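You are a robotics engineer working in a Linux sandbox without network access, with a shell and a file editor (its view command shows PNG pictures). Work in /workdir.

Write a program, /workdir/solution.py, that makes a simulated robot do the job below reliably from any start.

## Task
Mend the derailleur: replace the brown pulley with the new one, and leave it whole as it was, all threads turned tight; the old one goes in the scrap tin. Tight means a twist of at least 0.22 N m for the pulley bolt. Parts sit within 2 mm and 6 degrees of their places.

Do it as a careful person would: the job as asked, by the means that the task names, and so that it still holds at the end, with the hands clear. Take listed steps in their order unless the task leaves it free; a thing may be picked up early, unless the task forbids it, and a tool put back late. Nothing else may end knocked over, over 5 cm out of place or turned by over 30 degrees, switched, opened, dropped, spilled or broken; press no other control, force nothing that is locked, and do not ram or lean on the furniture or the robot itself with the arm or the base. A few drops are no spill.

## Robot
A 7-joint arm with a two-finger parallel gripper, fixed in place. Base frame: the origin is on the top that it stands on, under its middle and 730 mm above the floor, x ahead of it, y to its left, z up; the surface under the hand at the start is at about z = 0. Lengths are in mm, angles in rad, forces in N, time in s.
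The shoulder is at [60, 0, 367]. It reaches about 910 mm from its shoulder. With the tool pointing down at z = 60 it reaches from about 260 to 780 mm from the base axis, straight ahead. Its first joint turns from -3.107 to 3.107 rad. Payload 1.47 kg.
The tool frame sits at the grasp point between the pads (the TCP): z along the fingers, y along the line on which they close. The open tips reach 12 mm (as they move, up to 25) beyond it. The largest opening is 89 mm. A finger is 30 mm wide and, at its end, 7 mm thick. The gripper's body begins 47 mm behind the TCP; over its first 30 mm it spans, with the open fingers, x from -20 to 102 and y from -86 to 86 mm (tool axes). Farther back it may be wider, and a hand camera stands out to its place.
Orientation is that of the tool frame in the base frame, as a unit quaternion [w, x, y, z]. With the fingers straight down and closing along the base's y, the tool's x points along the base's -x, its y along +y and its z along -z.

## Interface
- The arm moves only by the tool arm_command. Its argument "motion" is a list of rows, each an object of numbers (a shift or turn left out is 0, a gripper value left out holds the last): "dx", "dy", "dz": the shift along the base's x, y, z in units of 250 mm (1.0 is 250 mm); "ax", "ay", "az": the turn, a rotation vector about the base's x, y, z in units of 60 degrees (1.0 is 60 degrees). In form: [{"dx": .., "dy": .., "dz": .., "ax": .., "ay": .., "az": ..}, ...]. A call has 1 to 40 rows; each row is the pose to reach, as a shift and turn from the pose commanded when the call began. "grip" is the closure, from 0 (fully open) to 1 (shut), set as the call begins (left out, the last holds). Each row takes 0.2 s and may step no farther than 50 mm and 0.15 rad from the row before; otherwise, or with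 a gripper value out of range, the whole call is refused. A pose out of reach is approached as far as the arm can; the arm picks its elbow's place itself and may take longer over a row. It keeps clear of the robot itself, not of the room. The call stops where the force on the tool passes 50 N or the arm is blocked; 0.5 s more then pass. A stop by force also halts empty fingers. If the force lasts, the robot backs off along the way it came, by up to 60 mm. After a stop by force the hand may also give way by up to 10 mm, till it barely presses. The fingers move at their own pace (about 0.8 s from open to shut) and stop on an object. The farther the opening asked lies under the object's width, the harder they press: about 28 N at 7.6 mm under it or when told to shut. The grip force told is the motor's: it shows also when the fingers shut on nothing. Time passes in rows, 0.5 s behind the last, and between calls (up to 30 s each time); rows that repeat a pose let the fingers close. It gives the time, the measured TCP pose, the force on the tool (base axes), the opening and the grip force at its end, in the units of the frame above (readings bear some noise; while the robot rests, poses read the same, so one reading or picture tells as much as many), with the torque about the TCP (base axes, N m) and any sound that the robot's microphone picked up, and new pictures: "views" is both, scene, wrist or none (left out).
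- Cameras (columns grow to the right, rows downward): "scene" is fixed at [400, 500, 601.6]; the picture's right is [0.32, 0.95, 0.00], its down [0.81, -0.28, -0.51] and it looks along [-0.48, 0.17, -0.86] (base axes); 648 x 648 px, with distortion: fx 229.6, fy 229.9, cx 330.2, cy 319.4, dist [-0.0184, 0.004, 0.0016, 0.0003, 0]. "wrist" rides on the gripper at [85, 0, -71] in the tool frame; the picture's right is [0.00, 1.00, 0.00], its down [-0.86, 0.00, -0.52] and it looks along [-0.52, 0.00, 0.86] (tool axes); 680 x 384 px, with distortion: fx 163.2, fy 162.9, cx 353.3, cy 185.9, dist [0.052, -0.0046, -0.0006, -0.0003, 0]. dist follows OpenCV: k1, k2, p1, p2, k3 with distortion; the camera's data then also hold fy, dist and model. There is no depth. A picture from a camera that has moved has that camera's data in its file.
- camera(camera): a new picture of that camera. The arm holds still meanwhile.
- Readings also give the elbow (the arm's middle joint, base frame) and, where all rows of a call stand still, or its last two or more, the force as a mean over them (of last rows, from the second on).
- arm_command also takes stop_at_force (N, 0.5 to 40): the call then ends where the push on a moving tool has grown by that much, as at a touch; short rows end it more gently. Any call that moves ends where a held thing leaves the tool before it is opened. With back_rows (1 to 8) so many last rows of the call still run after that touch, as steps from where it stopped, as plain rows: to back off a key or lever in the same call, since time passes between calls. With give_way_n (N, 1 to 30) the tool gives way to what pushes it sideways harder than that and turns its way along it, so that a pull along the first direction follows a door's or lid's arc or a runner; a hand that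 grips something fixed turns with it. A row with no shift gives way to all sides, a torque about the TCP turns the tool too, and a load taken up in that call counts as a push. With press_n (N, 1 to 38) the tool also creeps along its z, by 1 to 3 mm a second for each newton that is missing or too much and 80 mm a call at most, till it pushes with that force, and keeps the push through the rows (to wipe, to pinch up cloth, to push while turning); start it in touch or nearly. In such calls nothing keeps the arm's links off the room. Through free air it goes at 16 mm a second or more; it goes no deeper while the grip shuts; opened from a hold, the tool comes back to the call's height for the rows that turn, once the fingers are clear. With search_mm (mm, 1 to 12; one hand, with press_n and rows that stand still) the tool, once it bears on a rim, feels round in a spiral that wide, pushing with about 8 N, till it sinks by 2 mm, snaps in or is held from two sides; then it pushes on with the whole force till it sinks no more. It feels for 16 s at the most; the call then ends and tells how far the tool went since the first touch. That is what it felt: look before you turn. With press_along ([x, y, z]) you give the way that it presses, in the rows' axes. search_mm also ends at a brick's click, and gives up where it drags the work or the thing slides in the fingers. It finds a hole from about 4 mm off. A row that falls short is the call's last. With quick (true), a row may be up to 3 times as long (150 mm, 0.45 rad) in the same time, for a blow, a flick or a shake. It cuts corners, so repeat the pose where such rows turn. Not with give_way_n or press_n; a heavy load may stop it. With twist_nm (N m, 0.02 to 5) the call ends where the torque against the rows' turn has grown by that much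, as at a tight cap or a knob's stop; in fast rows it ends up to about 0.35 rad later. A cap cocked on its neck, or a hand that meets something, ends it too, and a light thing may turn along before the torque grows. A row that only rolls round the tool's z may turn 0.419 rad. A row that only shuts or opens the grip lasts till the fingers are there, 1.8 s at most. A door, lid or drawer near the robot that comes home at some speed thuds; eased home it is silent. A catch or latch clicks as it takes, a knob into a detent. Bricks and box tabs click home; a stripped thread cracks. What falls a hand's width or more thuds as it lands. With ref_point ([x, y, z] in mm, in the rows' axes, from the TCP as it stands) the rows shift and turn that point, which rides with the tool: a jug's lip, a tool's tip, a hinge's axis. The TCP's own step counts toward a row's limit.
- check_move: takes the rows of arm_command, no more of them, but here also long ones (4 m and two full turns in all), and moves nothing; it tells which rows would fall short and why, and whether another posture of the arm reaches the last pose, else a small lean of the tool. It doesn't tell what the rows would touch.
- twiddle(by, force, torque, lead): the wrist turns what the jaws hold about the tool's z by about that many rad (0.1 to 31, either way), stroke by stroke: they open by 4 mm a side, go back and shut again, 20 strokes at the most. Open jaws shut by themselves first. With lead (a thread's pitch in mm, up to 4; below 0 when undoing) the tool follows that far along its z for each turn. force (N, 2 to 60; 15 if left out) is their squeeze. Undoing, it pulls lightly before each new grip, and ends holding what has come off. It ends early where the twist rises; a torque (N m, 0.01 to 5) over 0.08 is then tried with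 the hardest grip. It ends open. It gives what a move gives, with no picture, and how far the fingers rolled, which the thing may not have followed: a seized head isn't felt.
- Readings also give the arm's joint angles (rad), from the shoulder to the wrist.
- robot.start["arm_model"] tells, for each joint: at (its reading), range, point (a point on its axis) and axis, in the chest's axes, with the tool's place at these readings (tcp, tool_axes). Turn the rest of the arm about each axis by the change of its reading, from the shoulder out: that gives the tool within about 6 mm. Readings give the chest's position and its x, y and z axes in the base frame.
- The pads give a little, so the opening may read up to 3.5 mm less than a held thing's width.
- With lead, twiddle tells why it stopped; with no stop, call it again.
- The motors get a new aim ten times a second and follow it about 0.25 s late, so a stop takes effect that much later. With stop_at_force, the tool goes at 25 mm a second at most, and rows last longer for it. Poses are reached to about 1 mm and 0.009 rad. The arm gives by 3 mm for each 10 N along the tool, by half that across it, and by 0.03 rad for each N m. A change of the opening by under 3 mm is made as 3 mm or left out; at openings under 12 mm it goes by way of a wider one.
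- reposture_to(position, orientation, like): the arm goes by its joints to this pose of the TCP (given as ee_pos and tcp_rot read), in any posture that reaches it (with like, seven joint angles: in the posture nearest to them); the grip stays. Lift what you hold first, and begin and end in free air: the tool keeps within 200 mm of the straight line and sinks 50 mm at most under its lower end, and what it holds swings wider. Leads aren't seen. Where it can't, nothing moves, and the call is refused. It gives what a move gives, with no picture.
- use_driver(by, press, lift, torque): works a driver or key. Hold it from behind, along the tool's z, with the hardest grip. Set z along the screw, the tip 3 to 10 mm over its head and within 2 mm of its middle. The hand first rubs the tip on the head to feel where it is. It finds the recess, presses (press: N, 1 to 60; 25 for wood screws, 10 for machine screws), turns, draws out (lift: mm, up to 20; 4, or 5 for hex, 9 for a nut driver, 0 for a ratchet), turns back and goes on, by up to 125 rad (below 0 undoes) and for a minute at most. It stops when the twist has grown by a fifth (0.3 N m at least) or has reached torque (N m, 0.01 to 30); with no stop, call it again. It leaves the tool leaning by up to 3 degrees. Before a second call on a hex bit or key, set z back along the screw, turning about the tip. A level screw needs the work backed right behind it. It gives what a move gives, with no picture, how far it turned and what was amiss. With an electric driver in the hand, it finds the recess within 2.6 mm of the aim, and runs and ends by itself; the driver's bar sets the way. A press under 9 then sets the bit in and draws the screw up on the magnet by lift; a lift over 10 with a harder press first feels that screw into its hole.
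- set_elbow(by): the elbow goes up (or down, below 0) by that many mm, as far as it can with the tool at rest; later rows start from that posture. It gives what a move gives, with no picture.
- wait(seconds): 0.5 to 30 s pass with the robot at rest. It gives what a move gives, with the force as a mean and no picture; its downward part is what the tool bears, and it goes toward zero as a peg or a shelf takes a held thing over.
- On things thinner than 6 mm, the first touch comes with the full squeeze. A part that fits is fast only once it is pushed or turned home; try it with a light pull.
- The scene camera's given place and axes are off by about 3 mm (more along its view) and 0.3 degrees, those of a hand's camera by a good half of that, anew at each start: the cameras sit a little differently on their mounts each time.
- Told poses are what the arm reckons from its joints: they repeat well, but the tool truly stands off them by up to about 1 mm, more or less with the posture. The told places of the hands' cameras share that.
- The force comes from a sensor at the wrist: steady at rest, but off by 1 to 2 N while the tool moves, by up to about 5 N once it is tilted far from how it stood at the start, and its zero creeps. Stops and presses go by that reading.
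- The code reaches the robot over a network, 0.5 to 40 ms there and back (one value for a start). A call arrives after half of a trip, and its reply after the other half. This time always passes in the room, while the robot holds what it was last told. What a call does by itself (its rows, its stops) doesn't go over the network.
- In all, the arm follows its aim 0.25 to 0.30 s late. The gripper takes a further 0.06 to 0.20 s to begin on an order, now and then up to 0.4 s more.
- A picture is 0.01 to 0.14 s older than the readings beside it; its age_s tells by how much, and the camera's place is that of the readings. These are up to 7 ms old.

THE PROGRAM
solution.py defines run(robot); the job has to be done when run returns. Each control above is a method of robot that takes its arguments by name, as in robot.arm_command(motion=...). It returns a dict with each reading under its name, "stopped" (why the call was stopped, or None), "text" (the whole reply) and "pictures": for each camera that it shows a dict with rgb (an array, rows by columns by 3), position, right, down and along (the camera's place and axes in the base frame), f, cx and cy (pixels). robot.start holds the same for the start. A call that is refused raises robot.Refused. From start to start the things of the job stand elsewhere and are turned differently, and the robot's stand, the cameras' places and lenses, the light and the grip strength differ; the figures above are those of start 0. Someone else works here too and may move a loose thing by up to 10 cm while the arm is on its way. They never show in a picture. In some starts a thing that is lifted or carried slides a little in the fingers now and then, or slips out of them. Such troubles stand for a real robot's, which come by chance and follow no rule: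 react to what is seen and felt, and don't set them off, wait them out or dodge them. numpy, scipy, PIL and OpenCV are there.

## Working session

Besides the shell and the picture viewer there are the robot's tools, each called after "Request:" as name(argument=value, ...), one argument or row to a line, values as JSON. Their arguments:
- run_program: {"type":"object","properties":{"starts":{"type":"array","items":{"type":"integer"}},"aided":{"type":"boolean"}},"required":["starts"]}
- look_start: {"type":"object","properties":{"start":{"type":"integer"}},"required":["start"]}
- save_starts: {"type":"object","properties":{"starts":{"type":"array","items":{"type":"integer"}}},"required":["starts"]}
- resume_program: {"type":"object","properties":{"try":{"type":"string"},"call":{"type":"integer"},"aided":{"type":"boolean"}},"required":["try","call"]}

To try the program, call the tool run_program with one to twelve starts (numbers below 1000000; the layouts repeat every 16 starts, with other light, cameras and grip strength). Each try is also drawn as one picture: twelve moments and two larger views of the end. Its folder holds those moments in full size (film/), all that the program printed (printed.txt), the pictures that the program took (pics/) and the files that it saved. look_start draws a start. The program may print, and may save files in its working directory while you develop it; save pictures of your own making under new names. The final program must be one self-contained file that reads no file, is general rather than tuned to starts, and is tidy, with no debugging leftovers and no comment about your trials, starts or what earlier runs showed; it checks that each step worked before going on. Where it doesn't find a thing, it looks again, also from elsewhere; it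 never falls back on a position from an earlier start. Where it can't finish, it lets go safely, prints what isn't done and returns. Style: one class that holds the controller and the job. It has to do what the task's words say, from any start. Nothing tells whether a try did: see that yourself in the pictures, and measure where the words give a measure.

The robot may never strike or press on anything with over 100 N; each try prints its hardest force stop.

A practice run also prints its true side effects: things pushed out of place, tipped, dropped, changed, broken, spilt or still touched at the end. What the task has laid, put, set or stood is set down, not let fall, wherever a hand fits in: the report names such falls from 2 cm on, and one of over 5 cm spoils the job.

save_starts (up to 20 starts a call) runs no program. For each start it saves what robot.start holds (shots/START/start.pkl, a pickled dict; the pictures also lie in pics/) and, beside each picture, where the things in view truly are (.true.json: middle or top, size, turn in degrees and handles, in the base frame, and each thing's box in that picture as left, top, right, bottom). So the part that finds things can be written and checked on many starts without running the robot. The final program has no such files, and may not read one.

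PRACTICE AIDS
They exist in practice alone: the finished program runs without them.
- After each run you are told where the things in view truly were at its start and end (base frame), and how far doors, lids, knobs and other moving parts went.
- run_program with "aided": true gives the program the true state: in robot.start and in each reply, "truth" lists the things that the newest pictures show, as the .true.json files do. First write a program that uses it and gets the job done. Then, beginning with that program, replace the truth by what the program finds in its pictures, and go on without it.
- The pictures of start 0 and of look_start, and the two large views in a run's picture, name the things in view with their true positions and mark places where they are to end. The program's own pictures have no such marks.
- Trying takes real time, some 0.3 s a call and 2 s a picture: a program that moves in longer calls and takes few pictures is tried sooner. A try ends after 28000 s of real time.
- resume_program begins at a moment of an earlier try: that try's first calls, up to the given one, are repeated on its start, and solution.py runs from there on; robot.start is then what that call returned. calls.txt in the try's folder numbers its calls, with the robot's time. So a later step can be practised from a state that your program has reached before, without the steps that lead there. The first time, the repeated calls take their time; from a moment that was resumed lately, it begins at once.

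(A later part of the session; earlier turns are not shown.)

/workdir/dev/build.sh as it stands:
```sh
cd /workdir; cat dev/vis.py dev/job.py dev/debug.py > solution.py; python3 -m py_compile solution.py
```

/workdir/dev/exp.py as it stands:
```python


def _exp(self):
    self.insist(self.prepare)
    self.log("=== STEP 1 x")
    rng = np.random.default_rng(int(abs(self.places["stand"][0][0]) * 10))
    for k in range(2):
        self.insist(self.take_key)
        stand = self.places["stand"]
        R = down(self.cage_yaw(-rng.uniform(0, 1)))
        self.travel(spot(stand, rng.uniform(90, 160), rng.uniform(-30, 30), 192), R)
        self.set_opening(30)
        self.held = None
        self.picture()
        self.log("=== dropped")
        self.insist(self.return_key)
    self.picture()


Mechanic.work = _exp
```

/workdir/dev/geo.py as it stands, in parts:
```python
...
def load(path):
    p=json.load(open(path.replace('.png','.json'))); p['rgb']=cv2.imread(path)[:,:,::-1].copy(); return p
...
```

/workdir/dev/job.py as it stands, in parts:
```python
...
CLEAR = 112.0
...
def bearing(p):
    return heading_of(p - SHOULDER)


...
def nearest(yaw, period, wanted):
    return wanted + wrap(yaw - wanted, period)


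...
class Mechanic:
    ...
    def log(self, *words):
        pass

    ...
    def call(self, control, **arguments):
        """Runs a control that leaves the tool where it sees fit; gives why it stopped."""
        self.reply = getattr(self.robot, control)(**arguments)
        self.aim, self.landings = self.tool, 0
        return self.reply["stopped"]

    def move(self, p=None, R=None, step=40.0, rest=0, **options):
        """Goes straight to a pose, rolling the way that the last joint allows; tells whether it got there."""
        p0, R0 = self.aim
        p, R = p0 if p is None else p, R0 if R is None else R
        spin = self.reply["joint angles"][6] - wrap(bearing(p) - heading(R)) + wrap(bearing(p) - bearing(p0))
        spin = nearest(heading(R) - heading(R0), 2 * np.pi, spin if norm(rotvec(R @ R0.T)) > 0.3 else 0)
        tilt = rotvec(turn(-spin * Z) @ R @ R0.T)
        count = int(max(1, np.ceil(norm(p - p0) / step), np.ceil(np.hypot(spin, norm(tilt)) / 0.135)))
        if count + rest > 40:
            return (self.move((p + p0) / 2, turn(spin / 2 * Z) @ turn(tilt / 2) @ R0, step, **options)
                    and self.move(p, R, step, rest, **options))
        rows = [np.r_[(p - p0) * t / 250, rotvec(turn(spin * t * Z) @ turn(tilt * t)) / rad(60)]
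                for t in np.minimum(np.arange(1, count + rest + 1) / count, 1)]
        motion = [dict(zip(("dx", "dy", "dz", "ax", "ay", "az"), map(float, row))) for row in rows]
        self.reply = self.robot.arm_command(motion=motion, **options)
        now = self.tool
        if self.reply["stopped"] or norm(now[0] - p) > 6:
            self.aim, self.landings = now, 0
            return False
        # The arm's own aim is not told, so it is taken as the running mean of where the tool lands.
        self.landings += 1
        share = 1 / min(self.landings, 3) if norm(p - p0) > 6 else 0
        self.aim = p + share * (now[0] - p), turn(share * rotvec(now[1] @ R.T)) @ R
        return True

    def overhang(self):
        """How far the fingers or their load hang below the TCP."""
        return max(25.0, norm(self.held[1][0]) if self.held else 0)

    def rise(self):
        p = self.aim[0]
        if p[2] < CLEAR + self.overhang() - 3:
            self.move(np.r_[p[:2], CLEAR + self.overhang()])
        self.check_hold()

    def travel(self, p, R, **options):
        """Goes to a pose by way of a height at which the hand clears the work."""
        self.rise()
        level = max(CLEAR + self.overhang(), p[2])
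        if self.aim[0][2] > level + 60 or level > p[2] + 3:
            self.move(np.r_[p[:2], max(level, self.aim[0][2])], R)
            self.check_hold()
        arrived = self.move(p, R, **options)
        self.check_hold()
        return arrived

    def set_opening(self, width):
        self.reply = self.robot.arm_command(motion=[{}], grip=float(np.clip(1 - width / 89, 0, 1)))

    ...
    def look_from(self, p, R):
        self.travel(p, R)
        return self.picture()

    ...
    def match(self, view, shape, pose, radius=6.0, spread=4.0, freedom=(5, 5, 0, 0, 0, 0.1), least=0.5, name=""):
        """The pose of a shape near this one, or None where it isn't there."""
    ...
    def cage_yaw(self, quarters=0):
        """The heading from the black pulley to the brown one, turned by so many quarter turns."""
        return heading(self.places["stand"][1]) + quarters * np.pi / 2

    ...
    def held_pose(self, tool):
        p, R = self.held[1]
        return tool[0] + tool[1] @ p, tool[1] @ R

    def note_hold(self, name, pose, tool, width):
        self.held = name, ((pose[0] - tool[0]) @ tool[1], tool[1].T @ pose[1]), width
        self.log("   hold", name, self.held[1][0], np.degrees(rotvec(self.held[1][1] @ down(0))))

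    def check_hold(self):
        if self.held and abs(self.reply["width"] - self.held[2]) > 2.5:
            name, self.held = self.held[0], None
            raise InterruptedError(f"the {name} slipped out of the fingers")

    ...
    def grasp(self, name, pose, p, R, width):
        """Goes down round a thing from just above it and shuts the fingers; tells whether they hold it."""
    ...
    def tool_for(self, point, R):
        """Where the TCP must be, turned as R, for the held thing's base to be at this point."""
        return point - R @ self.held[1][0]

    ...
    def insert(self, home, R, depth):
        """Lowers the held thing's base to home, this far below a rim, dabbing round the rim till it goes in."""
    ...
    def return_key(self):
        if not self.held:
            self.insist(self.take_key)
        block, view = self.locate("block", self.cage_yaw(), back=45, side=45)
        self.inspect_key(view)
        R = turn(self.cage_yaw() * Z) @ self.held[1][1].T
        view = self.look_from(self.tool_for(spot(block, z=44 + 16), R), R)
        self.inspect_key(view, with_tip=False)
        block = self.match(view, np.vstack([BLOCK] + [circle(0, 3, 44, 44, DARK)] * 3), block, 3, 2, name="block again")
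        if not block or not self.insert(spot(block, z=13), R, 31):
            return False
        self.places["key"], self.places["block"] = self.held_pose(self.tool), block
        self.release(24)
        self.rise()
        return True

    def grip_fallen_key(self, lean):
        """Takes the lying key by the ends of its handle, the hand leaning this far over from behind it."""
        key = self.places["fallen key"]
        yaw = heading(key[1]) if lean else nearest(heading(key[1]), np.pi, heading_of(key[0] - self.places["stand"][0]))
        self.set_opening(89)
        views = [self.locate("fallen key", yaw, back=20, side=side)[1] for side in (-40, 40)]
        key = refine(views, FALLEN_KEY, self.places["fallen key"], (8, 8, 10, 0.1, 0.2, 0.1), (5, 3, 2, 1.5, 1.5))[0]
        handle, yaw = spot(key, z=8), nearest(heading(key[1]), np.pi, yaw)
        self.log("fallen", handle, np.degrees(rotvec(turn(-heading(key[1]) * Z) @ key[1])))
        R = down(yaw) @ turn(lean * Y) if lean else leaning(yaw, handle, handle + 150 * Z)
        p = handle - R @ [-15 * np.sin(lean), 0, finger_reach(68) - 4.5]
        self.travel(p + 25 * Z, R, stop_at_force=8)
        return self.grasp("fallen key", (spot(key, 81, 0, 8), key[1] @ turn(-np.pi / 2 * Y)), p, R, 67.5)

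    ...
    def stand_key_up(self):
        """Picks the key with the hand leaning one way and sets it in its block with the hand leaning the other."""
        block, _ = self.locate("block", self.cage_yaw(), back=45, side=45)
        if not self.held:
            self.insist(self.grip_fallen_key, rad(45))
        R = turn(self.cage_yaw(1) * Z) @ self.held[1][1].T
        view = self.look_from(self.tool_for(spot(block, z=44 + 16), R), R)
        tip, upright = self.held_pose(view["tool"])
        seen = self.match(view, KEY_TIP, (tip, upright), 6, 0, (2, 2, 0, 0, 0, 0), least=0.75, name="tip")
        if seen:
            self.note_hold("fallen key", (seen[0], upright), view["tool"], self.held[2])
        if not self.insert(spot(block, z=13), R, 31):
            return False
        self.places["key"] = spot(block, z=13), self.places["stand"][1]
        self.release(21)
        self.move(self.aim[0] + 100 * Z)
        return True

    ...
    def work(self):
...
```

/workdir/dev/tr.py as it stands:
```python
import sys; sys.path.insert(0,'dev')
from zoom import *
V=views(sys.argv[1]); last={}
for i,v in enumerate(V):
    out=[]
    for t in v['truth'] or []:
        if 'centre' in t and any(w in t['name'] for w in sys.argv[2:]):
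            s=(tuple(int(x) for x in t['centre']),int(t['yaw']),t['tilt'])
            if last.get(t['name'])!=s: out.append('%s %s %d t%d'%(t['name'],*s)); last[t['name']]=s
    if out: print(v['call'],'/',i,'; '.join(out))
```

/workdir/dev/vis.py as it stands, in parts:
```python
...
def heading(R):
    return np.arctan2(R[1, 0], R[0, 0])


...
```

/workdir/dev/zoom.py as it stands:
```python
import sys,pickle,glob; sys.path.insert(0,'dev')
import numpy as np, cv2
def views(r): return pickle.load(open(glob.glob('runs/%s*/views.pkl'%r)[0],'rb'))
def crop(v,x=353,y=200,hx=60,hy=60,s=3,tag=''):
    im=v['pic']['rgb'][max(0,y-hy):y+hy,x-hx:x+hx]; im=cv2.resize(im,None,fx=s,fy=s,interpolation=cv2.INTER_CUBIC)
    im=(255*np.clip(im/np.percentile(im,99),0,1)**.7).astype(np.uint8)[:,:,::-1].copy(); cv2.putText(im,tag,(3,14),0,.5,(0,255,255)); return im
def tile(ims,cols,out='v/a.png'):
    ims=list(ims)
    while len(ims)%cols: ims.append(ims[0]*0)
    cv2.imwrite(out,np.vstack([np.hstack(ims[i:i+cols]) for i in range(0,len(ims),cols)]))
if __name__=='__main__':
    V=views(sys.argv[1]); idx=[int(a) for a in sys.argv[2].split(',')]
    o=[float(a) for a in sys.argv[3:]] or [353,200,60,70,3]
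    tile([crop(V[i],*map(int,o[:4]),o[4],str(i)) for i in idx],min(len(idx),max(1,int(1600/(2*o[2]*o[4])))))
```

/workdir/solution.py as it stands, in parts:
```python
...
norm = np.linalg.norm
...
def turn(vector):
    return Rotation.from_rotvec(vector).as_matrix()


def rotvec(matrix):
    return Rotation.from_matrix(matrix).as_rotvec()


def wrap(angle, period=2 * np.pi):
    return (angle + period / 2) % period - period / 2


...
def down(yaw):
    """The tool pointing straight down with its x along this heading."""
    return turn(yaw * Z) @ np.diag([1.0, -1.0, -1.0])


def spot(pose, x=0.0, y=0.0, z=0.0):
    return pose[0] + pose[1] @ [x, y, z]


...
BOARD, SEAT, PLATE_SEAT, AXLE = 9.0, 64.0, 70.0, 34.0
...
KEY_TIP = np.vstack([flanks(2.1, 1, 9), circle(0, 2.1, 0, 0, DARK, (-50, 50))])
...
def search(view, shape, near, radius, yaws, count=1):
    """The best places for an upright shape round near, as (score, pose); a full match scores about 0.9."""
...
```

```bash
cd /workdir; cut -c1-170 runs/029_start62/log.txt | sed -n '/dropped/,$p' | head -70; python3 dev/tr.py 029_start62 key
```

```text
31/8 === dropped
33/9 match block 0.92 1.00 [80.9 668.3] [-0.20 -0.06] -0.02
33/9 match key in block 0.12 0.06 [74.2 659.2] [-6.69 -9.04] -1.15
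39/11 survey fallen key 0.95 [81.4 560.5 9.00]
43/12 bare board [360.5 565.5 9.00] [360.5 565.5 9.00]
46/13 match fallen key 0.98 0.63 [77.1 560.3] [-4.27 -0.24] 2.70
48/14 match fallen key 0.99 0.63 [77.5 559.8] [0.41 -0.47] -3.87
48/14 fallen [77.6 560.2 17.6] [-3.71 10.1 0.33]
52/14 grasp fallen key [-0.24 0.21 0.43] [-0.04 0.01 0.23] 68.80 [0.10 0.00 0.30] 20.00
52/14    hold fallen key [79.8 -0.14 28.7] [-2.70 80.0 -3.44]
57/14 set down fallen key [0.21 0.45 1.76] [-1.30 -2.00 2.90]
62/15 match block 0.93 1.00 [81.4 668.6] [0.49 0.35] -0.11
65/16 match fallen key 0.95 0.70 [382.7 544.6] [0.32 1.08] -0.52
67/17 match fallen key 0.99 0.95 [382.3 543.9] [-0.42 -0.71] 0.29
67/17 fallen [382.4 544.2 17.2] [0.25 -1.89 0.00]
71/17 grasp fallen key [-0.28 -0.47 -0.45] [-0.08 -0.27 -0.25] 68.00 [-0.10 -0.30 0.70] 19.80
71/17    hold fallen key [49.0 0.39 69.6] [-0.01 47.0 0.18]
75/18 match tip 0.99 1.00 [85.8 672.5] [4.38 4.43] 0.00
75/18    hold fallen key [44.7 0.43 74.2] [-0.01 47.0 0.18]
77/18    STOP arm_command stopped in row 11: the force on the tool changed by as much as was ask [65.1 651.6 126.9] [0.40 0.20 0.60] 68.00
77/18 dab fallen key [0.68 -0.25] [0.28 0.05 30.6] [0.40 0.20 0.60]
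80/18    STOP arm_command stopped in row 7: the force on the tool changed by as much as was aske [64.3 652.0 126.9] [0.20 0.10 0.40] 68.00
80/18 dab fallen key [-0.72 0.05] [-0.52 0.45 30.6] [0.20 0.10 0.40]
83/18    STOP arm_command stopped in row 9: the force on the tool changed by as much as was aske [64.9 650.6 126.8] [0.30 0.20 1.00] 68.00
83/18 dab fallen key [0.48 -1.45] [0.08 -0.95 30.5] [0.30 0.20 1.00]
86/18    STOP arm_command stopped in row 20: the force on the tool changed by as much as was ask [65.5 652.6 119.9] [0.60 1.00 -0.70] 68.00
86/18 dab fallen key [0.58 0.35] [0.68 1.05 23.6] [0.60 1.00 -0.70]
89/18    STOP arm_command stopped in row 9: the force on the tool changed by as much as was aske [63.6 651.3 126.8] [0.40 0.20 0.80] 68.00
89/18 dab fallen key [-1.12 -0.35] [-1.22 -0.25 30.5] [0.40 0.20 0.80]
92/18    STOP arm_command stopped in row 11: the force on the tool changed by as much as was ask [66.4 651.8 125.4] [0.60 0.80 0.70] 68.00
92/18 dab fallen key [1.28 -0.15] [1.58 0.25 29.1] [0.60 0.80 0.70]
95/18    STOP arm_command stopped in row 11: the force on the tool changed by as much as was ask [64.5 652.1 126.1] [0.50 0.20 0.40] 68.00
95/18 dab fallen key [-1.32 0.95] [-0.32 0.55 29.8] [0.50 0.20 0.40]
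98/18    STOP arm_command stopped in row 7: the force on the tool changed by as much as was aske [64.5 650.2 127.1] [0.50 0.20 0.30] 68.00
98/18 dab fallen key [-1.02 -1.25] [-0.32 -1.35 30.8] [0.50 0.20 0.30]
101/18    STOP arm_command stopped in row 12: the force on the tool changed by as much as was ask [66.9 652.4 123.4] [0.70 1.00 -1.40] 68.00
101/18 dab fallen key [1.48 0.15] [2.08 0.85 27.1] [0.70 1.00 -1.40]
104/18    STOP arm_command stopped in row 9: the force on the tool changed by as much as was aske [62.7 652.6 126.6] [0.40 0.20 0.50] 68.00
104/18 dab fallen key [-1.72 1.15] [-2.12 1.05 30.3] [0.40 0.20 0.50]
107/18    STOP arm_command stopped in row 9: the force on the tool changed by as much as was aske [65.6 650.1 127.0] [0.40 0.20 0.70] 68.00
107/18 dab fallen key [0.08 -1.65] [0.78 -1.45 30.7] [0.40 0.20 0.70]
111/18    STOP arm_command stopped in row 21: the force on the tool changed by as much as was ask [66.2 653.6 101.1] [1.10 0.40 0.50] 68.00
111/18 dab fallen key [0.88 0.95] [1.38 2.05 4.83] [1.10 0.40 0.50]
117/19 match key 0.99 1.00 [79.0 666.0] [-2.44 -2.58] -0.28
121/20 match key again 0.99 0.91 [78.6 665.4] [-0.43 -0.62] 0.53
121/20 key lean [-0.05 -0.04 1.00] [78.2 665.9 94.7]
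124/20 grasp key [0.12 -0.83 0.04] [0.32 -0.83 0.04] 15.60 [-0.20 0.00 0.30] 20.20
124/20    hold key [0.89 0.31 78.1] [0.03 0.05 -0.09]
128/21 match block 0.91 0.96 [81.2 668.4] [-0.24 -0.19] -0.02
128/21 inspect key 0.98 -1.50
128/21    hold key [1.01 -0.23 77.7] [0.42 0.14 -0.09]
131/22 inspect key 0.91 -0.50
131/22    hold key [1.01 -0.24 78.2] [0.42 0.14 -0.09]
131/22 match block again 0.93 0.95 [81.6 668.3] [0.39 -0.11] 0.06
135/22 dab key [0.08 -0.78] [-0.02 -0.08 0.71] [-0.20 -1.70 3.80]
140/23 match key 0.99 0.98 [82.4 668.6] [0.74 0.44] -0.59
143/24 match key again 0.99 0.98 [81.9 668.8] [-0.49 0.19] 0.43
143/24 key lean [0.01 0.00 1.00] [82.1 668.5 94.2]
146/24 grasp key [-0.11 -0.42 -0.88] [0.29 0.18 -0.38] 15.60 [-0.10 0.10 0.10] 19.50
146/24    hold key [-0.22 0.07 77.6] [-0.30 -0.21 -0.26]
150/24    SOUND heard: thud
151/24    SOUND heard: thud
151/25 === dropped
153/26 match block 0.88 1.00 [80.9 668.0] [-0.63 -0.26] 0.14
153/26 match key in block 0.39 0.09 [75.2 661.3] [-5.79 -6.76] -0.78
159/28 survey fallen key 0.97 [29.9 633.7 9.00]
163/29 bare board [360.5 565.5 9.00] [360.5 565.5 9.00]
166/30 match fallen key 0.99 0.91 [31.8 632.4] [1.83 -1.28] -2.74
168/31 match fallen key 0.99 0.93 [32.3 631.9] [0.52 -0.50] 0.12
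168/31 fallen [32.1 632.7 15.8] [-0.85 -3.10 -0.02]
7 / 1 tee handle hex key (82, 669, 58) 135 t2
31 / 8 tee handle hex key (46, 545, 10) 116 t79
62 / 15 tee handle hex key (357, 570, 17) 44 t90
75 / 18 tee handle hex key (83, 669, 105) 135 t2
117 / 19 tee handle hex key (80, 667, 58) 135 t3
128 / 21 tee handle hex key (136, 677, 156) 135 t0
131 / 22 tee handle hex key (81, 669, 104) 135 t1
140 / 23 tee handle hex key (82, 668, 58) 135 t0
151 / 25 tee handle hex key (12, 601, 17) 147 t90
182 / 32 tee handle hex key (357, 570, 17) 45 t90
195 / 35 tee handle hex key (82, 669, 104) 136 t1
204 / 36 tee handle hex key (82, 670, 58) 136 t3
214 / 38 tee handle hex key (143, 658, 157) 143 t3
218 / 39 tee handle hex key (81, 669, 134) 164 t3
228 / 40 tee handle hex key (34, 630, 23) 89 t101
```

```bash
cd /workdir; cut -c1-170 runs/029_start62/log.txt | sed -n '/^168\/31 fallen/,$p' | grep -v "STOP arm_command stopped in row [0-9]*: the force" | head -60; python3 dev/zoom.py 029_start62 35,36,37,38,39,40 353 192 170 190 1.5
```

```text
168/31 fallen [32.1 632.7 15.8] [-0.85 -3.10 -0.02]
172/31 grasp fallen key [-0.13 0.41 0.27] [0.17 0.71 0.67] 68.00 [0.70 -1.20 3.10] 19.40
172/31    hold fallen key [81.6 -0.01 10.8] [-0.88 93.0 -0.63]
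177/31 set down fallen key [0.16 0.41 -0.45] [-1.40 -2.10 3.60]
182/32 match block 0.93 0.94 [81.2 668.5] [0.29 0.45] -0.25
185/33 match fallen key 0.97 0.55 [383.5 544.4] [1.07 0.93] 0.28
187/34 match fallen key 0.99 0.67 [383.1 544.0] [-0.34 -0.44] 0.01
187/34 fallen [383.5 544.1 17.0] [1.15 -0.85 0.01]
191/34 grasp fallen key [-0.02 0.11 -0.18] [0.08 -0.09 0.02] 68.00 [0.00 0.00 0.50] 20.00
191/34    hold fallen key [47.7 0.27 70.9] [0.26 45.9 0.98]
195/35 match tip 0.99 1.00 [82.0 670.3] [0.61 1.67] 0.00
195/35    hold fallen key [46.6 0.99 72.1] [0.26 45.9 0.98]
198/35 dab fallen key [-0.38 -0.22] [-0.08 0.38 1.22] [0.30 0.20 0.30]
204/36 match key 0.99 0.83 [83.9 670.3] [2.65 1.85] 0.97
207/37 match key again 0.97 0.87 [83.2 672.4] [-0.71 2.02] 1.15
207/37 key lean [0.02 0.05 1.00] [82.6 671.9 94.7]
210/37 grasp key [-0.78 0.73 -0.10] [-1.08 -0.47 -0.30] 16.80 [-0.60 -2.70 1.00] 19.80
210/37    hold key [7.86 -4.35 77.1] [5.22 5.47 26.8]
214/38 match block 0.92 0.87 [81.4 668.5] [0.16 0.02] 0.32
214/38 inspect key 0.19 29.50
214/38    hold key [11.2 -6.27 106.1] [5.22 5.47 26.8]
218/39 inspect key 0.85 29.50
218/39    hold key [14.5 -8.23 135.7] [5.22 5.47 26.8]
218/39 match block again 0.94 0.95 [81.8 668.5] [0.36 0.03] 0.09
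224/39 dab key [-0.07 0.50] [-0.07 0.30 -24.9] [-0.10 0.00 -0.30]
228/39    SOUND heard: thud
```

View /workdir/v/a.png

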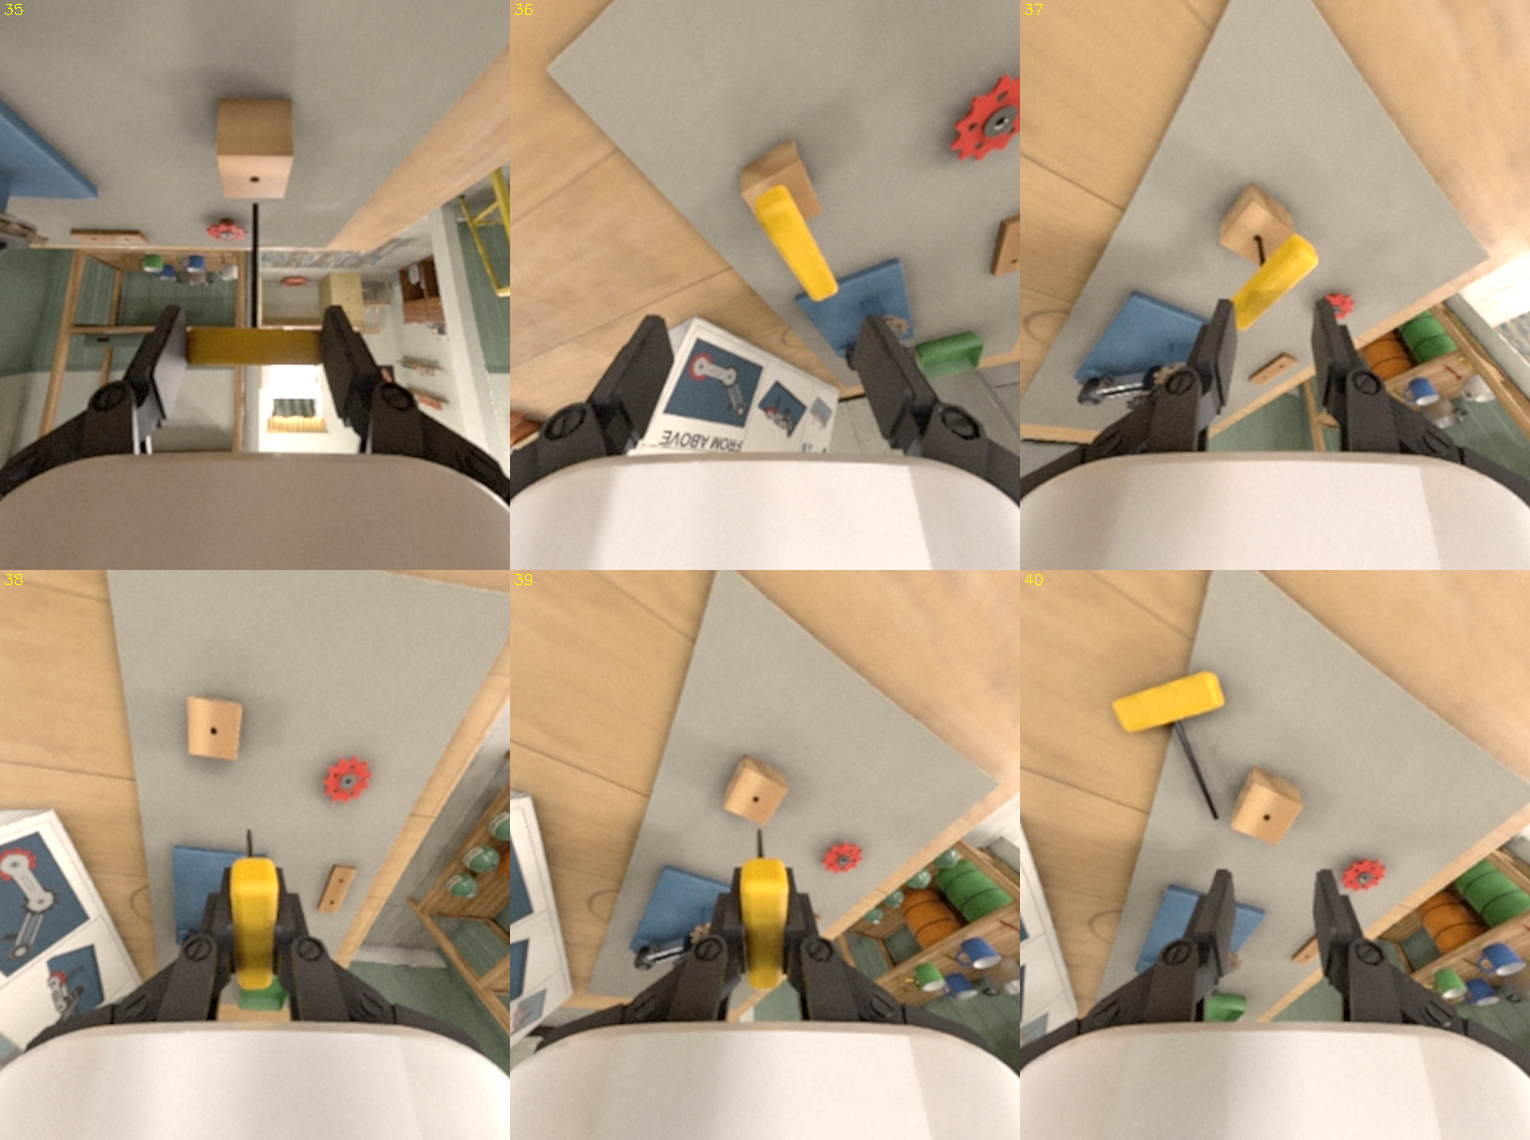

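```bash
cd /workdir; ls runs/029_start62 runs/029_start62/pics | head -12; python3 - <<'EOF'
import pickle,glob,numpy as np
s=pickle.load(open(glob.glob('shots/*/start.pkl')[0],'rb'))
m=s['arm_model']; print(type(m), m.keys() if isinstance(m,dict) else '')
for j in m['joints']: print(j)
import sys; sys.path.insert(0,'dev')
from zoom import *
from vis import *
V=views('029_start62')
for i in range(16,41):
    p,R=V[i]['tool']; print(i,p.round(0),round(np.degrees(heading(R))),R[:,2].round(2))
EOF
```

```text
runs/029_start62:
calls.txt
film
film.png
log.txt
pics
printed.txt
solution.py
states.pkl
views.pkl

runs/029_start62/pics:
<class 'dict'> dict_keys(['at', 'range', 'point', 'axis', 'slides', 'tcp', 'tool_axes'])Traceback (most recent call last):
  File "<stdin>", line 4, in <module>
KeyError: 'joints'
```

```bash
cd /workdir; python3 - <<'EOF'
import pickle,glob,numpy as np
s=pickle.load(open(glob.glob('shots/*/start.pkl')[0],'rb'))
m=s['arm_model']
for k in m: print(k,np.round(m[k],2).tolist())
import sys; sys.path.insert(0,'dev')
from zoom import *
from vis import *
V=views('029_start62')
for i in list(range(17,22))+list(range(33,41)):
    p,R=V[i]['tool']; print(i,p.round(0),round(np.degrees(heading(R))),R[:,2].round(2))
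EOF
sed -n 198,212p runs/029_start62/calls.txt | tr '\n' ';'
```

```text
at [1.17, 0.08, 0.11, 1.98, -0.01, 1.09, -1.86]
range [[-3.05, 3.05], [-2.02, 2.06], [-3.05, 3.05], [-0.05, 3.16], [-3.05, 3.05], [-1.66, 3.11], [-3.05, 3.05]]
point [[60.0, 0.0, 0.0], [60.0, 0.0, 0.0], [68.8, 20.9, 292.2], [83.8, 71.1, 288.1], [180.4, 396.3, 197.6], [180.4, 396.3, 197.6], [201.9, 469.3, 100.7]]
axis [[0.0, 0.0, 1.0], [-0.92, 0.39, 0.0], [0.03, 0.07, 1.0], [-0.96, 0.29, 0.01], [0.25, 0.85, -0.46], [-0.96, 0.28, 0.0], [0.0, 0.0, -1.0]]
198 324.7 s arm_command;199 325.4 s arm_command;200 326.5 s arm_command;201 327.7 s arm_command;202 330.9 s arm_command;203 332.4 s arm_command;204 333.4 s arm_command;205 334.7 s arm_command;206 337.6 s arm_command;207 338.5 s arm_command;208 339.5 s arm_command;209 341.8 s arm_command;210 343.1 s arm_command;211 344.4 s arm_command;212 345.4 s arm_command;Traceback (most recent call last):
  File "<stdin>", line 4, in <module>
    return _wrapfunc(a, 'round', decimals=decimals, out=out)
    return _wrapit(obj, method, *args, **kwds)
    result = getattr(arr, method)(*args, **kwds)
numpy._core._exceptions._UFuncOutputCastingError: Cannot cast ufunc 'multiply' output from dtype('float64') to dtype('bool') with casting rule 'same_kind'
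```

```bash
cd /workdir; python3 - <<'EOF'
import sys; sys.path.insert(0,'dev')
from zoom import *
from vis import *
V=views('029_start62')
for i in list(range(17,22))+list(range(33,41)):
    p,R=V[i]['tool']; print(i,p.round(0),round(np.degrees(heading(R))),R[:,2].round(2))
EOF
```

```text
17 [416. 566. 137.] 135 [-0.  0. -1.]
18 [ 69. 656. 143.] -135 [ 0.52  0.51 -0.68]
19 [ 63. 654. 201.] 151 [ 0.41 -0.23 -0.88]
20 [ 79. 666. 138.] 135 [ 0. -0. -1.]
21 [137. 677. 190.] 135 [ 0.  0. -1.]
33 [369. 489. 137.] 135 [ 0.  0. -1.]
34 [427. 547. 136.] 135 [ 0.  0. -1.]
35 [ 69. 656. 144.] -134 [ 0.5   0.51 -0.7 ]
36 [ 68. 645. 138.] 105 [ 0.15 -0.24 -0.96]
37 [ 83. 672. 138.] 175 [ 0.18  0.07 -0.98]
38 [146. 656. 190.] 143 [ 0.03  0.   -1.  ]
39 [ 80. 668. 167.] 164 [ 0.13  0.03 -0.99]
40 [ 81. 668. 137.] 163 [ 0.13  0.03 -0.99]
```

```bash
cd /workdir; python3 - <<'EOF'
s=open('dev/job.py').read()
def rep(a,b,n=1):
    global s
    assert s.count(a)==n,(a,s.count(a))
    s=s.replace(a,b)
rep('''        if self.reply["stopped"] or norm(now[0] - p) > 6:
''','''        if self.reply["stopped"] or norm(now[0] - p) > 6 or norm(rotvec(now[1] @ R.T)) > 0.08:
            self.reply["stopped"] or self.log("SHORT", p, now[0] - p, np.degrees(rotvec(now[1] @ R.T)), self.reply["joint angles"])
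''')
i=s.index('    def travel('); j=s.index('    def set_opening')
s=s[:i]+'''    def cross(self, p, R):
        """Goes to a pose in free air, unwinding the arm high up if its joints do not let it get there."""
        if not self.move(p, R) and not self.reply["stopped"]:
            high = max(p[2], 270.0)
            self.move(np.r_[self.aim[0][:2], high])
            self.call("reposture_to", position=[*map(float, p[:2]), float(high)],
                      orientation=np.roll(Rotation.from_matrix(R).as_quat(), 1).tolist(),
                      like=[float(bearing(p)), 0.4, 0, 1.7, 0, 1.1, float(wrap(bearing(p) - heading(R)))])
            self.log("reposture", self.reply["joint angles"])
            self.move(p, R)
        self.check_hold()

    def travel(self, p, R):
        """Goes to a pose by way of a height at which the hand clears the work."""
        self.rise()
        level = max(CLEAR + self.overhang(), p[2])
        if self.aim[0][2] > level + 60 or level > p[2] + 3:
            self.cross(np.r_[p[:2], max(level, self.aim[0][2])], R)
            self.move(p, R, **({"stop_at_force": 8} if touchy else {}))
            self.check_hold()
        else:
            self.cross(p, R)

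'''.replace('def travel(self, p, R):','def travel(self, p, R, **options):').replace('**({"stop_at_force": 8} if touchy else {})','**options')+s[j:]
rep('''        handle, yaw = spot(key, z=8), nearest(heading(key[1]), np.pi, yaw)
''','''        if lean:
            key = np.r_[key[0][:2], BOARD], turn(heading(key[1]) * Z)
        handle, yaw = spot(key, z=8), nearest(heading(key[1]), np.pi, yaw)
''')
rep('''        view = self.look_from(self.tool_for(spot(block, z=44 + 16), R), R)
        tip, upright = self.held_pose(view["tool"])
        seen = self.match(view, KEY_TIP, (tip, upright), 6, 0, (2, 2, 0, 0, 0, 0), least=0.75, name="tip")
        if seen:
            self.note_hold("fallen key", (seen[0], upright), view["tool"], self.held[2])
''','''        self.travel(self.tool_for(spot(block, z=44 + 16), R), R)
        self.log("joints", self.reply["joint angles"])
''')
rep('''        self.move(self.aim[0] + 100 * Z)
''','''        self.move(self.aim[0] + 150 * Z)
        self.cross(self.aim[0], down(self.cage_yaw()))
''')
rep('''        return self.grasp("fallen key"''','''        self.log("joints", self.reply["joint angles"])
        return self.grasp("fallen key"''')
open('dev/job.py','w').write(s)
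EOF
sh dev/build.sh; cat dev/exp.py >> solution.py; python3 - <<'EOF'
import glob,re
for f in sorted(glob.glob('runs/02[05]*/log.txt')):
    m=re.search(r'mount .* \[(\S+) (\S+) \S+\]',open(f).read()); n=int(re.search(r'start(\d+)',f)[1]); print(n%16,(m[1],m[2]),end='; ')
EOF
```

```text
5 ('315.6', '406.4'); 7 ('314.7', '477.8'); 12 ('244.1', '548.4'); 2 ('243.6', '547.8'); 3 ('243.4', '549.4'); 4 ('278.6', '511.9'); 5 ('315.0', '406.0'); 6 ('244.9', '547.7'); 7 ('314.2', '477.8'); 8 ('314.6', '477.5'); 9 ('315.1', '477.5'); 10 ('315.0', '405.7'); 11 ('314.0', '477.7'); 12 ('243.8', '547.2'); 13 ('280.0', '442.9'); 14 ('243.9', '548.2'); 15 ('244.3', '548.2'); 0 ('208.7', '512.4'); 1 ('315.7', '477.4'); 2 ('244.9', '547.6'); 3 ('244.5', '549.0'); 4 ('279.6', '512.4'); 6 ('244.1', '549.0'); 
```

Request:
run_program(
  starts=[64,53,62],
  aided=true,
)

```text
start 64: the program ran to its end; ended at 144 s after 96 calls; force stops 0; side effects: wmend board is still touched; picture: runs/030_start64/film.png
truly, at the start (base frame, mm): black pulley middle [232.0, 489.0, 68.0], turned 135.0 degrees; new pulley middle [159.0, 704.0, 23.0], turned 135.0 degrees; cage plate middle [208.0, 513.0, 77.0], turned 135.0 degrees; pulley bolt middle [232.0, 489.0, 70.0], turned 135.0 degrees; pulley bolt middle [184.0, 537.0, 70.0], turned 135.0 degrees; brown pulley middle [184.0, 537.0, 68.0], turned 135.0 degrees; scrap tin top [421.0, 414.0, 13.0], turned 135.0 degrees; clamped derailleur middle [214.0, 483.0, 38.0], turned 135.0 degrees; derailleur leaflet middle [153.0, 257.0, 133.0], turned 133.0 degrees; scrap tin middle [421.0, 414.0, 21.0], turned 135.0 degrees; repair board middle [237.0, 541.0, 22.0], turned 135.0 degrees; tee handle hex key middle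 [47.0, 634.0, 58.0], turned 135.0 degrees
truly, at the end (base frame, mm): black pulley middle [232.0, 489.0, 68.0], turned 135.0 degrees; new pulley middle [159.0, 704.0, 23.0], turned 135.0 degrees; cage plate middle [208.0, 513.0, 77.0], turned 135.0 degrees; brown pulley middle [184.0, 537.0, 68.0], turned 135.0 degrees; scrap tin top [421.0, 414.0, 13.0], turned 135.0 degrees; tee handle hex key middle [90.0, 554.0, 17.0], turned 83.0 degrees; repair board middle [237.0, 541.0, 22.0], turned 135.0 degrees; clamped derailleur middle [214.0, 483.0, 38.0], turned 135.0 degrees; derailleur leaflet middle [153.0, 257.0, 133.0], turned 133.0 degrees; scrap tin middle [421.0, 414.0, 21.0], turned 135.0 degrees
^^^^^^
  File "solution.py", line 737, in lay_key_ready
    self.insist(self.grip_fallen_key, 0)
    ~~~~~~~~~~~^^^^^^^^^^^^^^^^^^^^^^^^^
  File "solution.py", line 1055, in insist
    raise RuntimeError(step.__name__.replace("_", " ") + " does not work")
RuntimeError: grip fallen key does not work

start 53: the program ran to its end; ended at 83 s after 57 calls; force stops 0; side effects: none; picture: runs/030_start53/film.png
truly, at the start (base frame, mm): black pulley middle [339.0, 383.0, 68.0], turned 135.0 degrees; new pulley middle [265.0, 598.0, 23.0], turned 135.0 degrees; cage plate middle [315.0, 407.0, 77.0], turned 135.0 degrees; pulley bolt middle [339.0, 383.0, 70.0], turned 135.0 degrees; pulley bolt middle [291.0, 431.0, 70.0], turned 135.0 degrees; brown pulley middle [291.0, 431.0, 68.0], turned 135.0 degrees; scrap tin top [527.0, 308.0, 13.0], turned 135.0 degrees; scrap tin middle [527.0, 308.0, 21.0], turned 135.0 degrees; derailleur leaflet middle [265.0, 95.0, 137.0], turned 114.0 degrees; clamped derailleur middle [320.0, 377.0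, 38.0], turned 135.0 degrees; repair board middle [343.0, 435.0, 22.0], turned 135.0 degrees
truly, at the end (base frame, mm): black pulley middle [339.0, 383.0, 68.0], turned 135.0 degrees; new pulley middle [265.0, 598.0, 23.0], turned 135.0 degrees; cage plate middle [315.0, 407.0, 77.0], turned 135.0 degrees; pulley bolt middle [339.0, 383.0, 70.0], turned 135.0 degrees; pulley bolt middle [291.0, 431.0, 70.0], turned 135.0 degrees; brown pulley middle [291.0, 431.0, 68.0], turned 135.0 degrees; scrap tin top [527.0, 308.0, 13.0], turned 135.0 degrees; clamped derailleur middle [320.0, 377.0, 38.0], turned 135.0 degrees; derailleur leaflet middle [265.0, 95.0, 137.0], turned 114.0 degrees; tee handle hex key middle [221.0, 512.0, 54.0], turned 104.0 degrees; repair board middle [343.0, 435.0, 22.0], turned 135.0 degrees; scrap tin middle [527.0, 308.0, 21.0], turned 135.0 degrees
    self.recover_key()
    ~~~~~~~~~~~~~~~~^^
  File "solution.py", line 770, in recover_key
    self.survey("fallen key")
    ~~~~~~~~~~~^^^^^^^^^^^^^^
  File "solution.py", line 518, in survey
    raise RuntimeError("not to be seen: " + ", ".join(missing))
RuntimeError: not to be seen: fallen key

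start 62: the program ran to its end; ended at 163 s after 108 calls; force stops 0; side effects: none; picture: runs/030_start62/film.png
truly, at the start (base frame, mm): black pulley middle [268.0, 524.0, 68.0], turned 135.0 degrees; new pulley middle [194.0, 739.0, 23.0], turned 135.0 degrees; cage plate middle [244.0, 548.0, 77.0], turned 135.0 degrees; pulley bolt middle [268.0, 524.0, 70.0], turned 135.0 degrees; pulley bolt middle [220.0, 572.0, 70.0], turned 135.0 degrees; brown pulley middle [220.0, 572.0, 68.0], turned 135.0 degrees; scrap tin top [456.0, 449.0, 13.0], turned 135.0 degrees; derailleur leaflet middle [155.0, 269.0, 133.0], turned 145.0 degrees; scrap tin middle [456.0, 449.0, 21.0], turned 135.0 degrees
truly, at the end (base frame, mm): black pulley middle [268.0, 524.0, 68.0], turned 135.0 degrees; new pulley middle [194.0, 739.0, 23.0], turned 135.0 degrees; cage plate middle [244.0, 548.0, 77.0], turned 135.0 degrees; scrap tin top [456.0, 449.0, 13.0], turned 135.0 degrees; tee handle hex key middle [80.0, 709.0, 39.0], turned 1.0 degrees; repair board middle [272.0, 576.0, 22.0], turned 135.0 degrees; clamped derailleur middle [249.0, 518.0, 38.0], turned 135.0 degrees
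^^^^^^
  File "solution.py", line 737, in lay_key_ready
    self.insist(self.grip_fallen_key, 0)
    ~~~~~~~~~~~^^^^^^^^^^^^^^^^^^^^^^^^^
  File "solution.py", line 1055, in insist
    raise RuntimeError(step.__name__.replace("_", " ") + " does not work")
RuntimeError: grip fallen key does not work
```

```bash
cd /workdir; for s in 64 53 62; do echo "== $s"; sed -n '/dropped/,$p' runs/030_start$s/log.txt | grep -v "STOP arm_command stopped in row [0-9]*: the force\|match\|hold\|inspect\|bare\|key lean\|grasp key" | cut -c1-140 | awk '/dab/{n++; l=$0; next} n{print n" dabs: "l; n=0} {print}'; done
```

```text
== 64
31/8 === dropped
39/11 survey fallen key 0.96 [54.7 557.1 9.00]
48/14 fallen [54.9 557.2 16.2] [0.61 -2.87 0.02]
50/14 joints [1.23 0.77 0.37 1.84 -0.45 0.61 -1.15]
51/14 grasp stopped stopped in row 2: the force on the tool changed by as much as was asked; the commanded pose now lies on the row's line, 
51/14 RETRY grip_fallen_key
57/16 fallen [55.1 557.2 16.4] [-0.34 -2.82 -0.01]
59/16 joints [1.23 0.77 0.37 1.84 -0.45 0.62 -1.15]
60/16 grasp stopped stopped in row 2: the force on the tool changed by as much as was asked; the commanded pose now lies on the row's line, 
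60/16 RETRY grip_fallen_key
66/18 fallen [54.9 557.1 16.0] [0.00 -3.05 0.00]
68/18 joints [1.22 0.78 0.38 1.84 -0.46 0.62 -1.14]
69/18 grasp stopped stopped in row 3: the force on the tool changed by as much as was asked; the commanded pose now lies on the row's line, 
69/18 RETRY grip_fallen_key
75/20 fallen [54.8 556.8 16.3] [1.51 -3.64 0.05]
77/20 joints [1.21 0.78 0.39 1.84 -0.47 0.62 -1.14]
78/20 grasp stopped stopped in row 2: the force on the tool changed by as much as was asked; the commanded pose now lies on the row's line, 
78/20 RETRY grip_fallen_key
84/22 fallen [55.1 557.1 16.3] [0.19 -1.71 0.00]
86/22 joints [1.21 0.78 0.39 1.84 -0.48 0.62 -1.13]
87/22 grasp stopped stopped in row 2: the force on the tool changed by as much as was asked; the commanded pose now lies on the row's line, 
87/22 RETRY grip_fallen_key
93/24 fallen [54.7 557.2 16.5] [0.03 -3.31 0.00]
95/24 joints [1.20 0.78 0.40 1.84 -0.48 0.62 -1.13]
96/24 grasp stopped stopped in row 3: the force on the tool changed by as much as was asked; the commanded pose now lies on the row's line, 
96/24 RETRY grip_fallen_key
Traceback (most recent call last):
  File "solution.py", line 1200, in run
    _run(_Spy(robot))
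    ~~~~^^^^^^^^^^^^^
  File "solution.py", line 1112, in run
    Mechanic(robot).work()
    ~~~~~~~~~~~~~~~~~~~~^^
  File "solution.py", line 1222, in _exp
    self.insist(self.return_key)
    ~~~~~~~~~~~^^^^^^^^^^^^^^^^^
  File "solution.py", line 1047, in insist
    if step(*arguments):
       ~~~~^^^^^^^^^^^^
  File "solution.py", line 701, in return_key
    self.insist(self.take_key)
    ~~~~~~~~~~~^^^^^^^^^^^^^^^
  File "solution.py", line 1047, in insist
    if step(*arguments):
       ~~~~^^^^^^^^^^^^
  File "solution.py", line 657, in take_key
    self.recover_key()
    ~~~~~~~~~~~~~~~~^^
  File "solution.py", line 771, in recover_key
    self.insist(self.lay_key_ready)
    ~~~~~~~~~~~^^^^^^^^^^^^^^^^^^^^
  File "solution.py", line 1047, in insist
    if step(*arguments):
       ~~~~^^^^^^^^^^^^
  File "solution.py", line 737, in lay_key_ready
    self.insist(self.grip_fallen_key, 0)
    ~~~~~~~~~~~^^^^^^^^^^^^^^^^^^^^^^^^^
  File "solution.py", line 1055, in insist
    raise RuntimeError(step.__name__.replace("_", " ") + " does not work")
RuntimeError: grip fallen key does not work
== 53
31/8 === dropped
39/11 survey fallen key 0.75 None
45/13 survey fallen key 0.75 None
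51/15 survey fallen key 0.75 None
57/17 survey fallen key 0.75 None
Traceback (most recent call last):
  File "solution.py", line 1200, in run
    _run(_Spy(robot))
    ~~~~^^^^^^^^^^^^^
  File "solution.py", line 1112, in run
    Mechanic(robot).work()
    ~~~~~~~~~~~~~~~~~~~~^^
  File "solution.py", line 1222, in _exp
    self.insist(self.return_key)
    ~~~~~~~~~~~^^^^^^^^^^^^^^^^^
  File "solution.py", line 1047, in insist
    if step(*arguments):
       ~~~~^^^^^^^^^^^^
  File "solution.py", line 701, in return_key
    self.insist(self.take_key)
    ~~~~~~~~~~~^^^^^^^^^^^^^^^
  File "solution.py", line 1047, in insist
    if step(*arguments):
       ~~~~^^^^^^^^^^^^
  File "solution.py", line 657, in take_key
    self.recover_key()
    ~~~~~~~~~~~~~~~~^^
  File "solution.py", line 770, in recover_key
    self.survey("fallen key")
    ~~~~~~~~~~~^^^^^^^^^^^^^^
  File "solution.py", line 518, in survey
    raise RuntimeError("not to be seen: " + ", ".join(missing))
RuntimeError: not to be seen: fallen key
== 62
31/8 === dropped
39/11 survey fallen key 0.80 [79.2 736.2 9.00]
48/14 fallen [81.6 734.9 18.8] [-18.7 8.47 1.40]
50/14 joints [1.43 1.21 0.20 0.99 -0.26 0.79 0.13]
52/14 grasp fallen key [-0.61 0.00 -0.92] [-0.41 0.30 -0.22] 69.60 [0.20 -0.20 0.10] 19.90
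53/14 RETRY grip_fallen_key
59/16 fallen [81.2 736.5 19.9] [-15.9 6.96 0.97]
61/16 joints [1.42 1.19 0.21 1.03 -0.27 0.75 0.12]
63/16 grasp fallen key [-0.08 0.49 -0.19] [-0.08 0.39 0.01] 70.00 [0.30 0.10 0.20] 19.30
64/16 RETRY grip_fallen_key
70/18 fallen [80.9 736.7 19.6] [-16.9 1.94 0.29]
72/18 joints [1.43 1.20 0.21 1.02 -0.27 0.75 0.12]
74/18 grasp fallen key [0.40 -0.14 0.34] [-0.50 0.16 0.74] 69.60 [-0.50 -1.30 2.70] 20.10
75/18 RETRY grip_fallen_key
81/20 fallen [80.1 737.6 20.2] [-17.3 1.00 0.15]
83/20 joints [1.43 1.20 0.21 1.00 -0.27 0.77 0.13]
85/20 grasp fallen key [-0.30 0.33 0.25] [0.20 0.03 0.25] 70.00 [0.00 -0.10 0.40] 19.70
86/20 RETRY grip_fallen_key
92/22 fallen [80.3 737.7 20.6] [-16.4 9.50 1.37]
94/22 joints [1.43 1.20 0.20 1.01 -0.27 0.76 0.17]
96/22 grasp fallen key [-0.47 0.73 0.85] [-0.17 0.63 0.75] 70.40 [-0.10 -0.10 -0.10] 19.90
97/22 RETRY grip_fallen_key
103/24 fallen [79.5 737.5 18.8] [-17.6 3.17 0.49]
105/24 joints [1.45 1.20 0.18 1.00 -0.24 0.76 0.15]
107/24 grasp fallen key [-0.27 0.45 0.45] [-0.27 0.25 0.35] 69.60 [-0.60 -0.70 2.30] 19.90
108/24 RETRY grip_fallen_key
Traceback (most recent call last):
  File "solution.py", line 1200, in run
    _run(_Spy(robot))
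    ~~~~^^^^^^^^^^^^^
  File "solution.py", line 1112, in run
    Mechanic(robot).work()
    ~~~~~~~~~~~~~~~~~~~~^^
  File "solution.py", line 1222, in _exp
    self.insist(self.return_key)
    ~~~~~~~~~~~^^^^^^^^^^^^^^^^^
  File "solution.py", line 1047, in insist
    if step(*arguments):
       ~~~~^^^^^^^^^^^^
  File "solution.py", line 701, in return_key
    self.insist(self.take_key)
    ~~~~~~~~~~~^^^^^^^^^^^^^^^
  File "solution.py", line 1047, in insist
    if step(*arguments):
       ~~~~^^^^^^^^^^^^
  File "solution.py", line 657, in take_key
    self.recover_key()
    ~~~~~~~~~~~~~~~~^^
  File "solution.py", line 771, in recover_key
    self.insist(self.lay_key_ready)
    ~~~~~~~~~~~^^^^^^^^^^^^^^^^^^^^
  File "solution.py", line 1047, in insist
    if step(*arguments):
       ~~~~^^^^^^^^^^^^
  File "solution.py", line 737, in lay_key_ready
    self.insist(self.grip_fallen_key, 0)
    ~~~~~~~~~~~^^^^^^^^^^^^^^^^^^^^^^^^^
  File "solution.py", line 1055, in insist
    raise RuntimeError(step.__name__.replace("_", " ") + " does not work")
RuntimeError: grip fallen key does not work
```

```bash
cd /workdir; python3 - <<'EOF'
import sys; sys.path.insert(0,'dev')
from zoom import *
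ims=[]
for r,idx in (('030_start64',(8,13,14)),('030_start53',(8,9,10)),('030_start62',(8,13,14))):
    V=views(r)
    ims+=[crop(V[i],353,150,200,130,1.25,r[4:]+' '+str(i)) for i in idx]
tile(ims,3)
EOF
for s in 64 53 62; do python3 dev/tr.py 030_start$s key | head -4; done; grep -m2 "STOP\|grasp stopped" runs/030_start64/log.txt | cut -c1-330
```

```text
4 / 0 tee handle hex key (47, 634, 58) 135 t2
31 / 8 tee handle hex key (90, 554, 17) 83 t90
7 / 1 tee handle hex key (153, 528, 58) 135 t2
31 / 8 tee handle hex key (221, 512, 54) 104 t0
7 / 1 tee handle hex key (82, 669, 58) 135 t2
31 / 8 tee handle hex key (86, 705, 39) 6 t120
57 / 15 tee handle hex key (84, 706, 39) 5 t121
68 / 17 tee handle hex key (84, 707, 39) 5 t121
51/14    STOP arm_command stopped in row 2: the force on the tool changed by as much as was aske [55.2 562.2 54.0] [-0.10 -1.10 1.60] 88.70
51/14 grasp stopped stopped in row 2: the force on the tool changed by as much as was asked; the commanded pose now lies on the row's line, as far along as the tool got [0.27 5.02 23.4]
```

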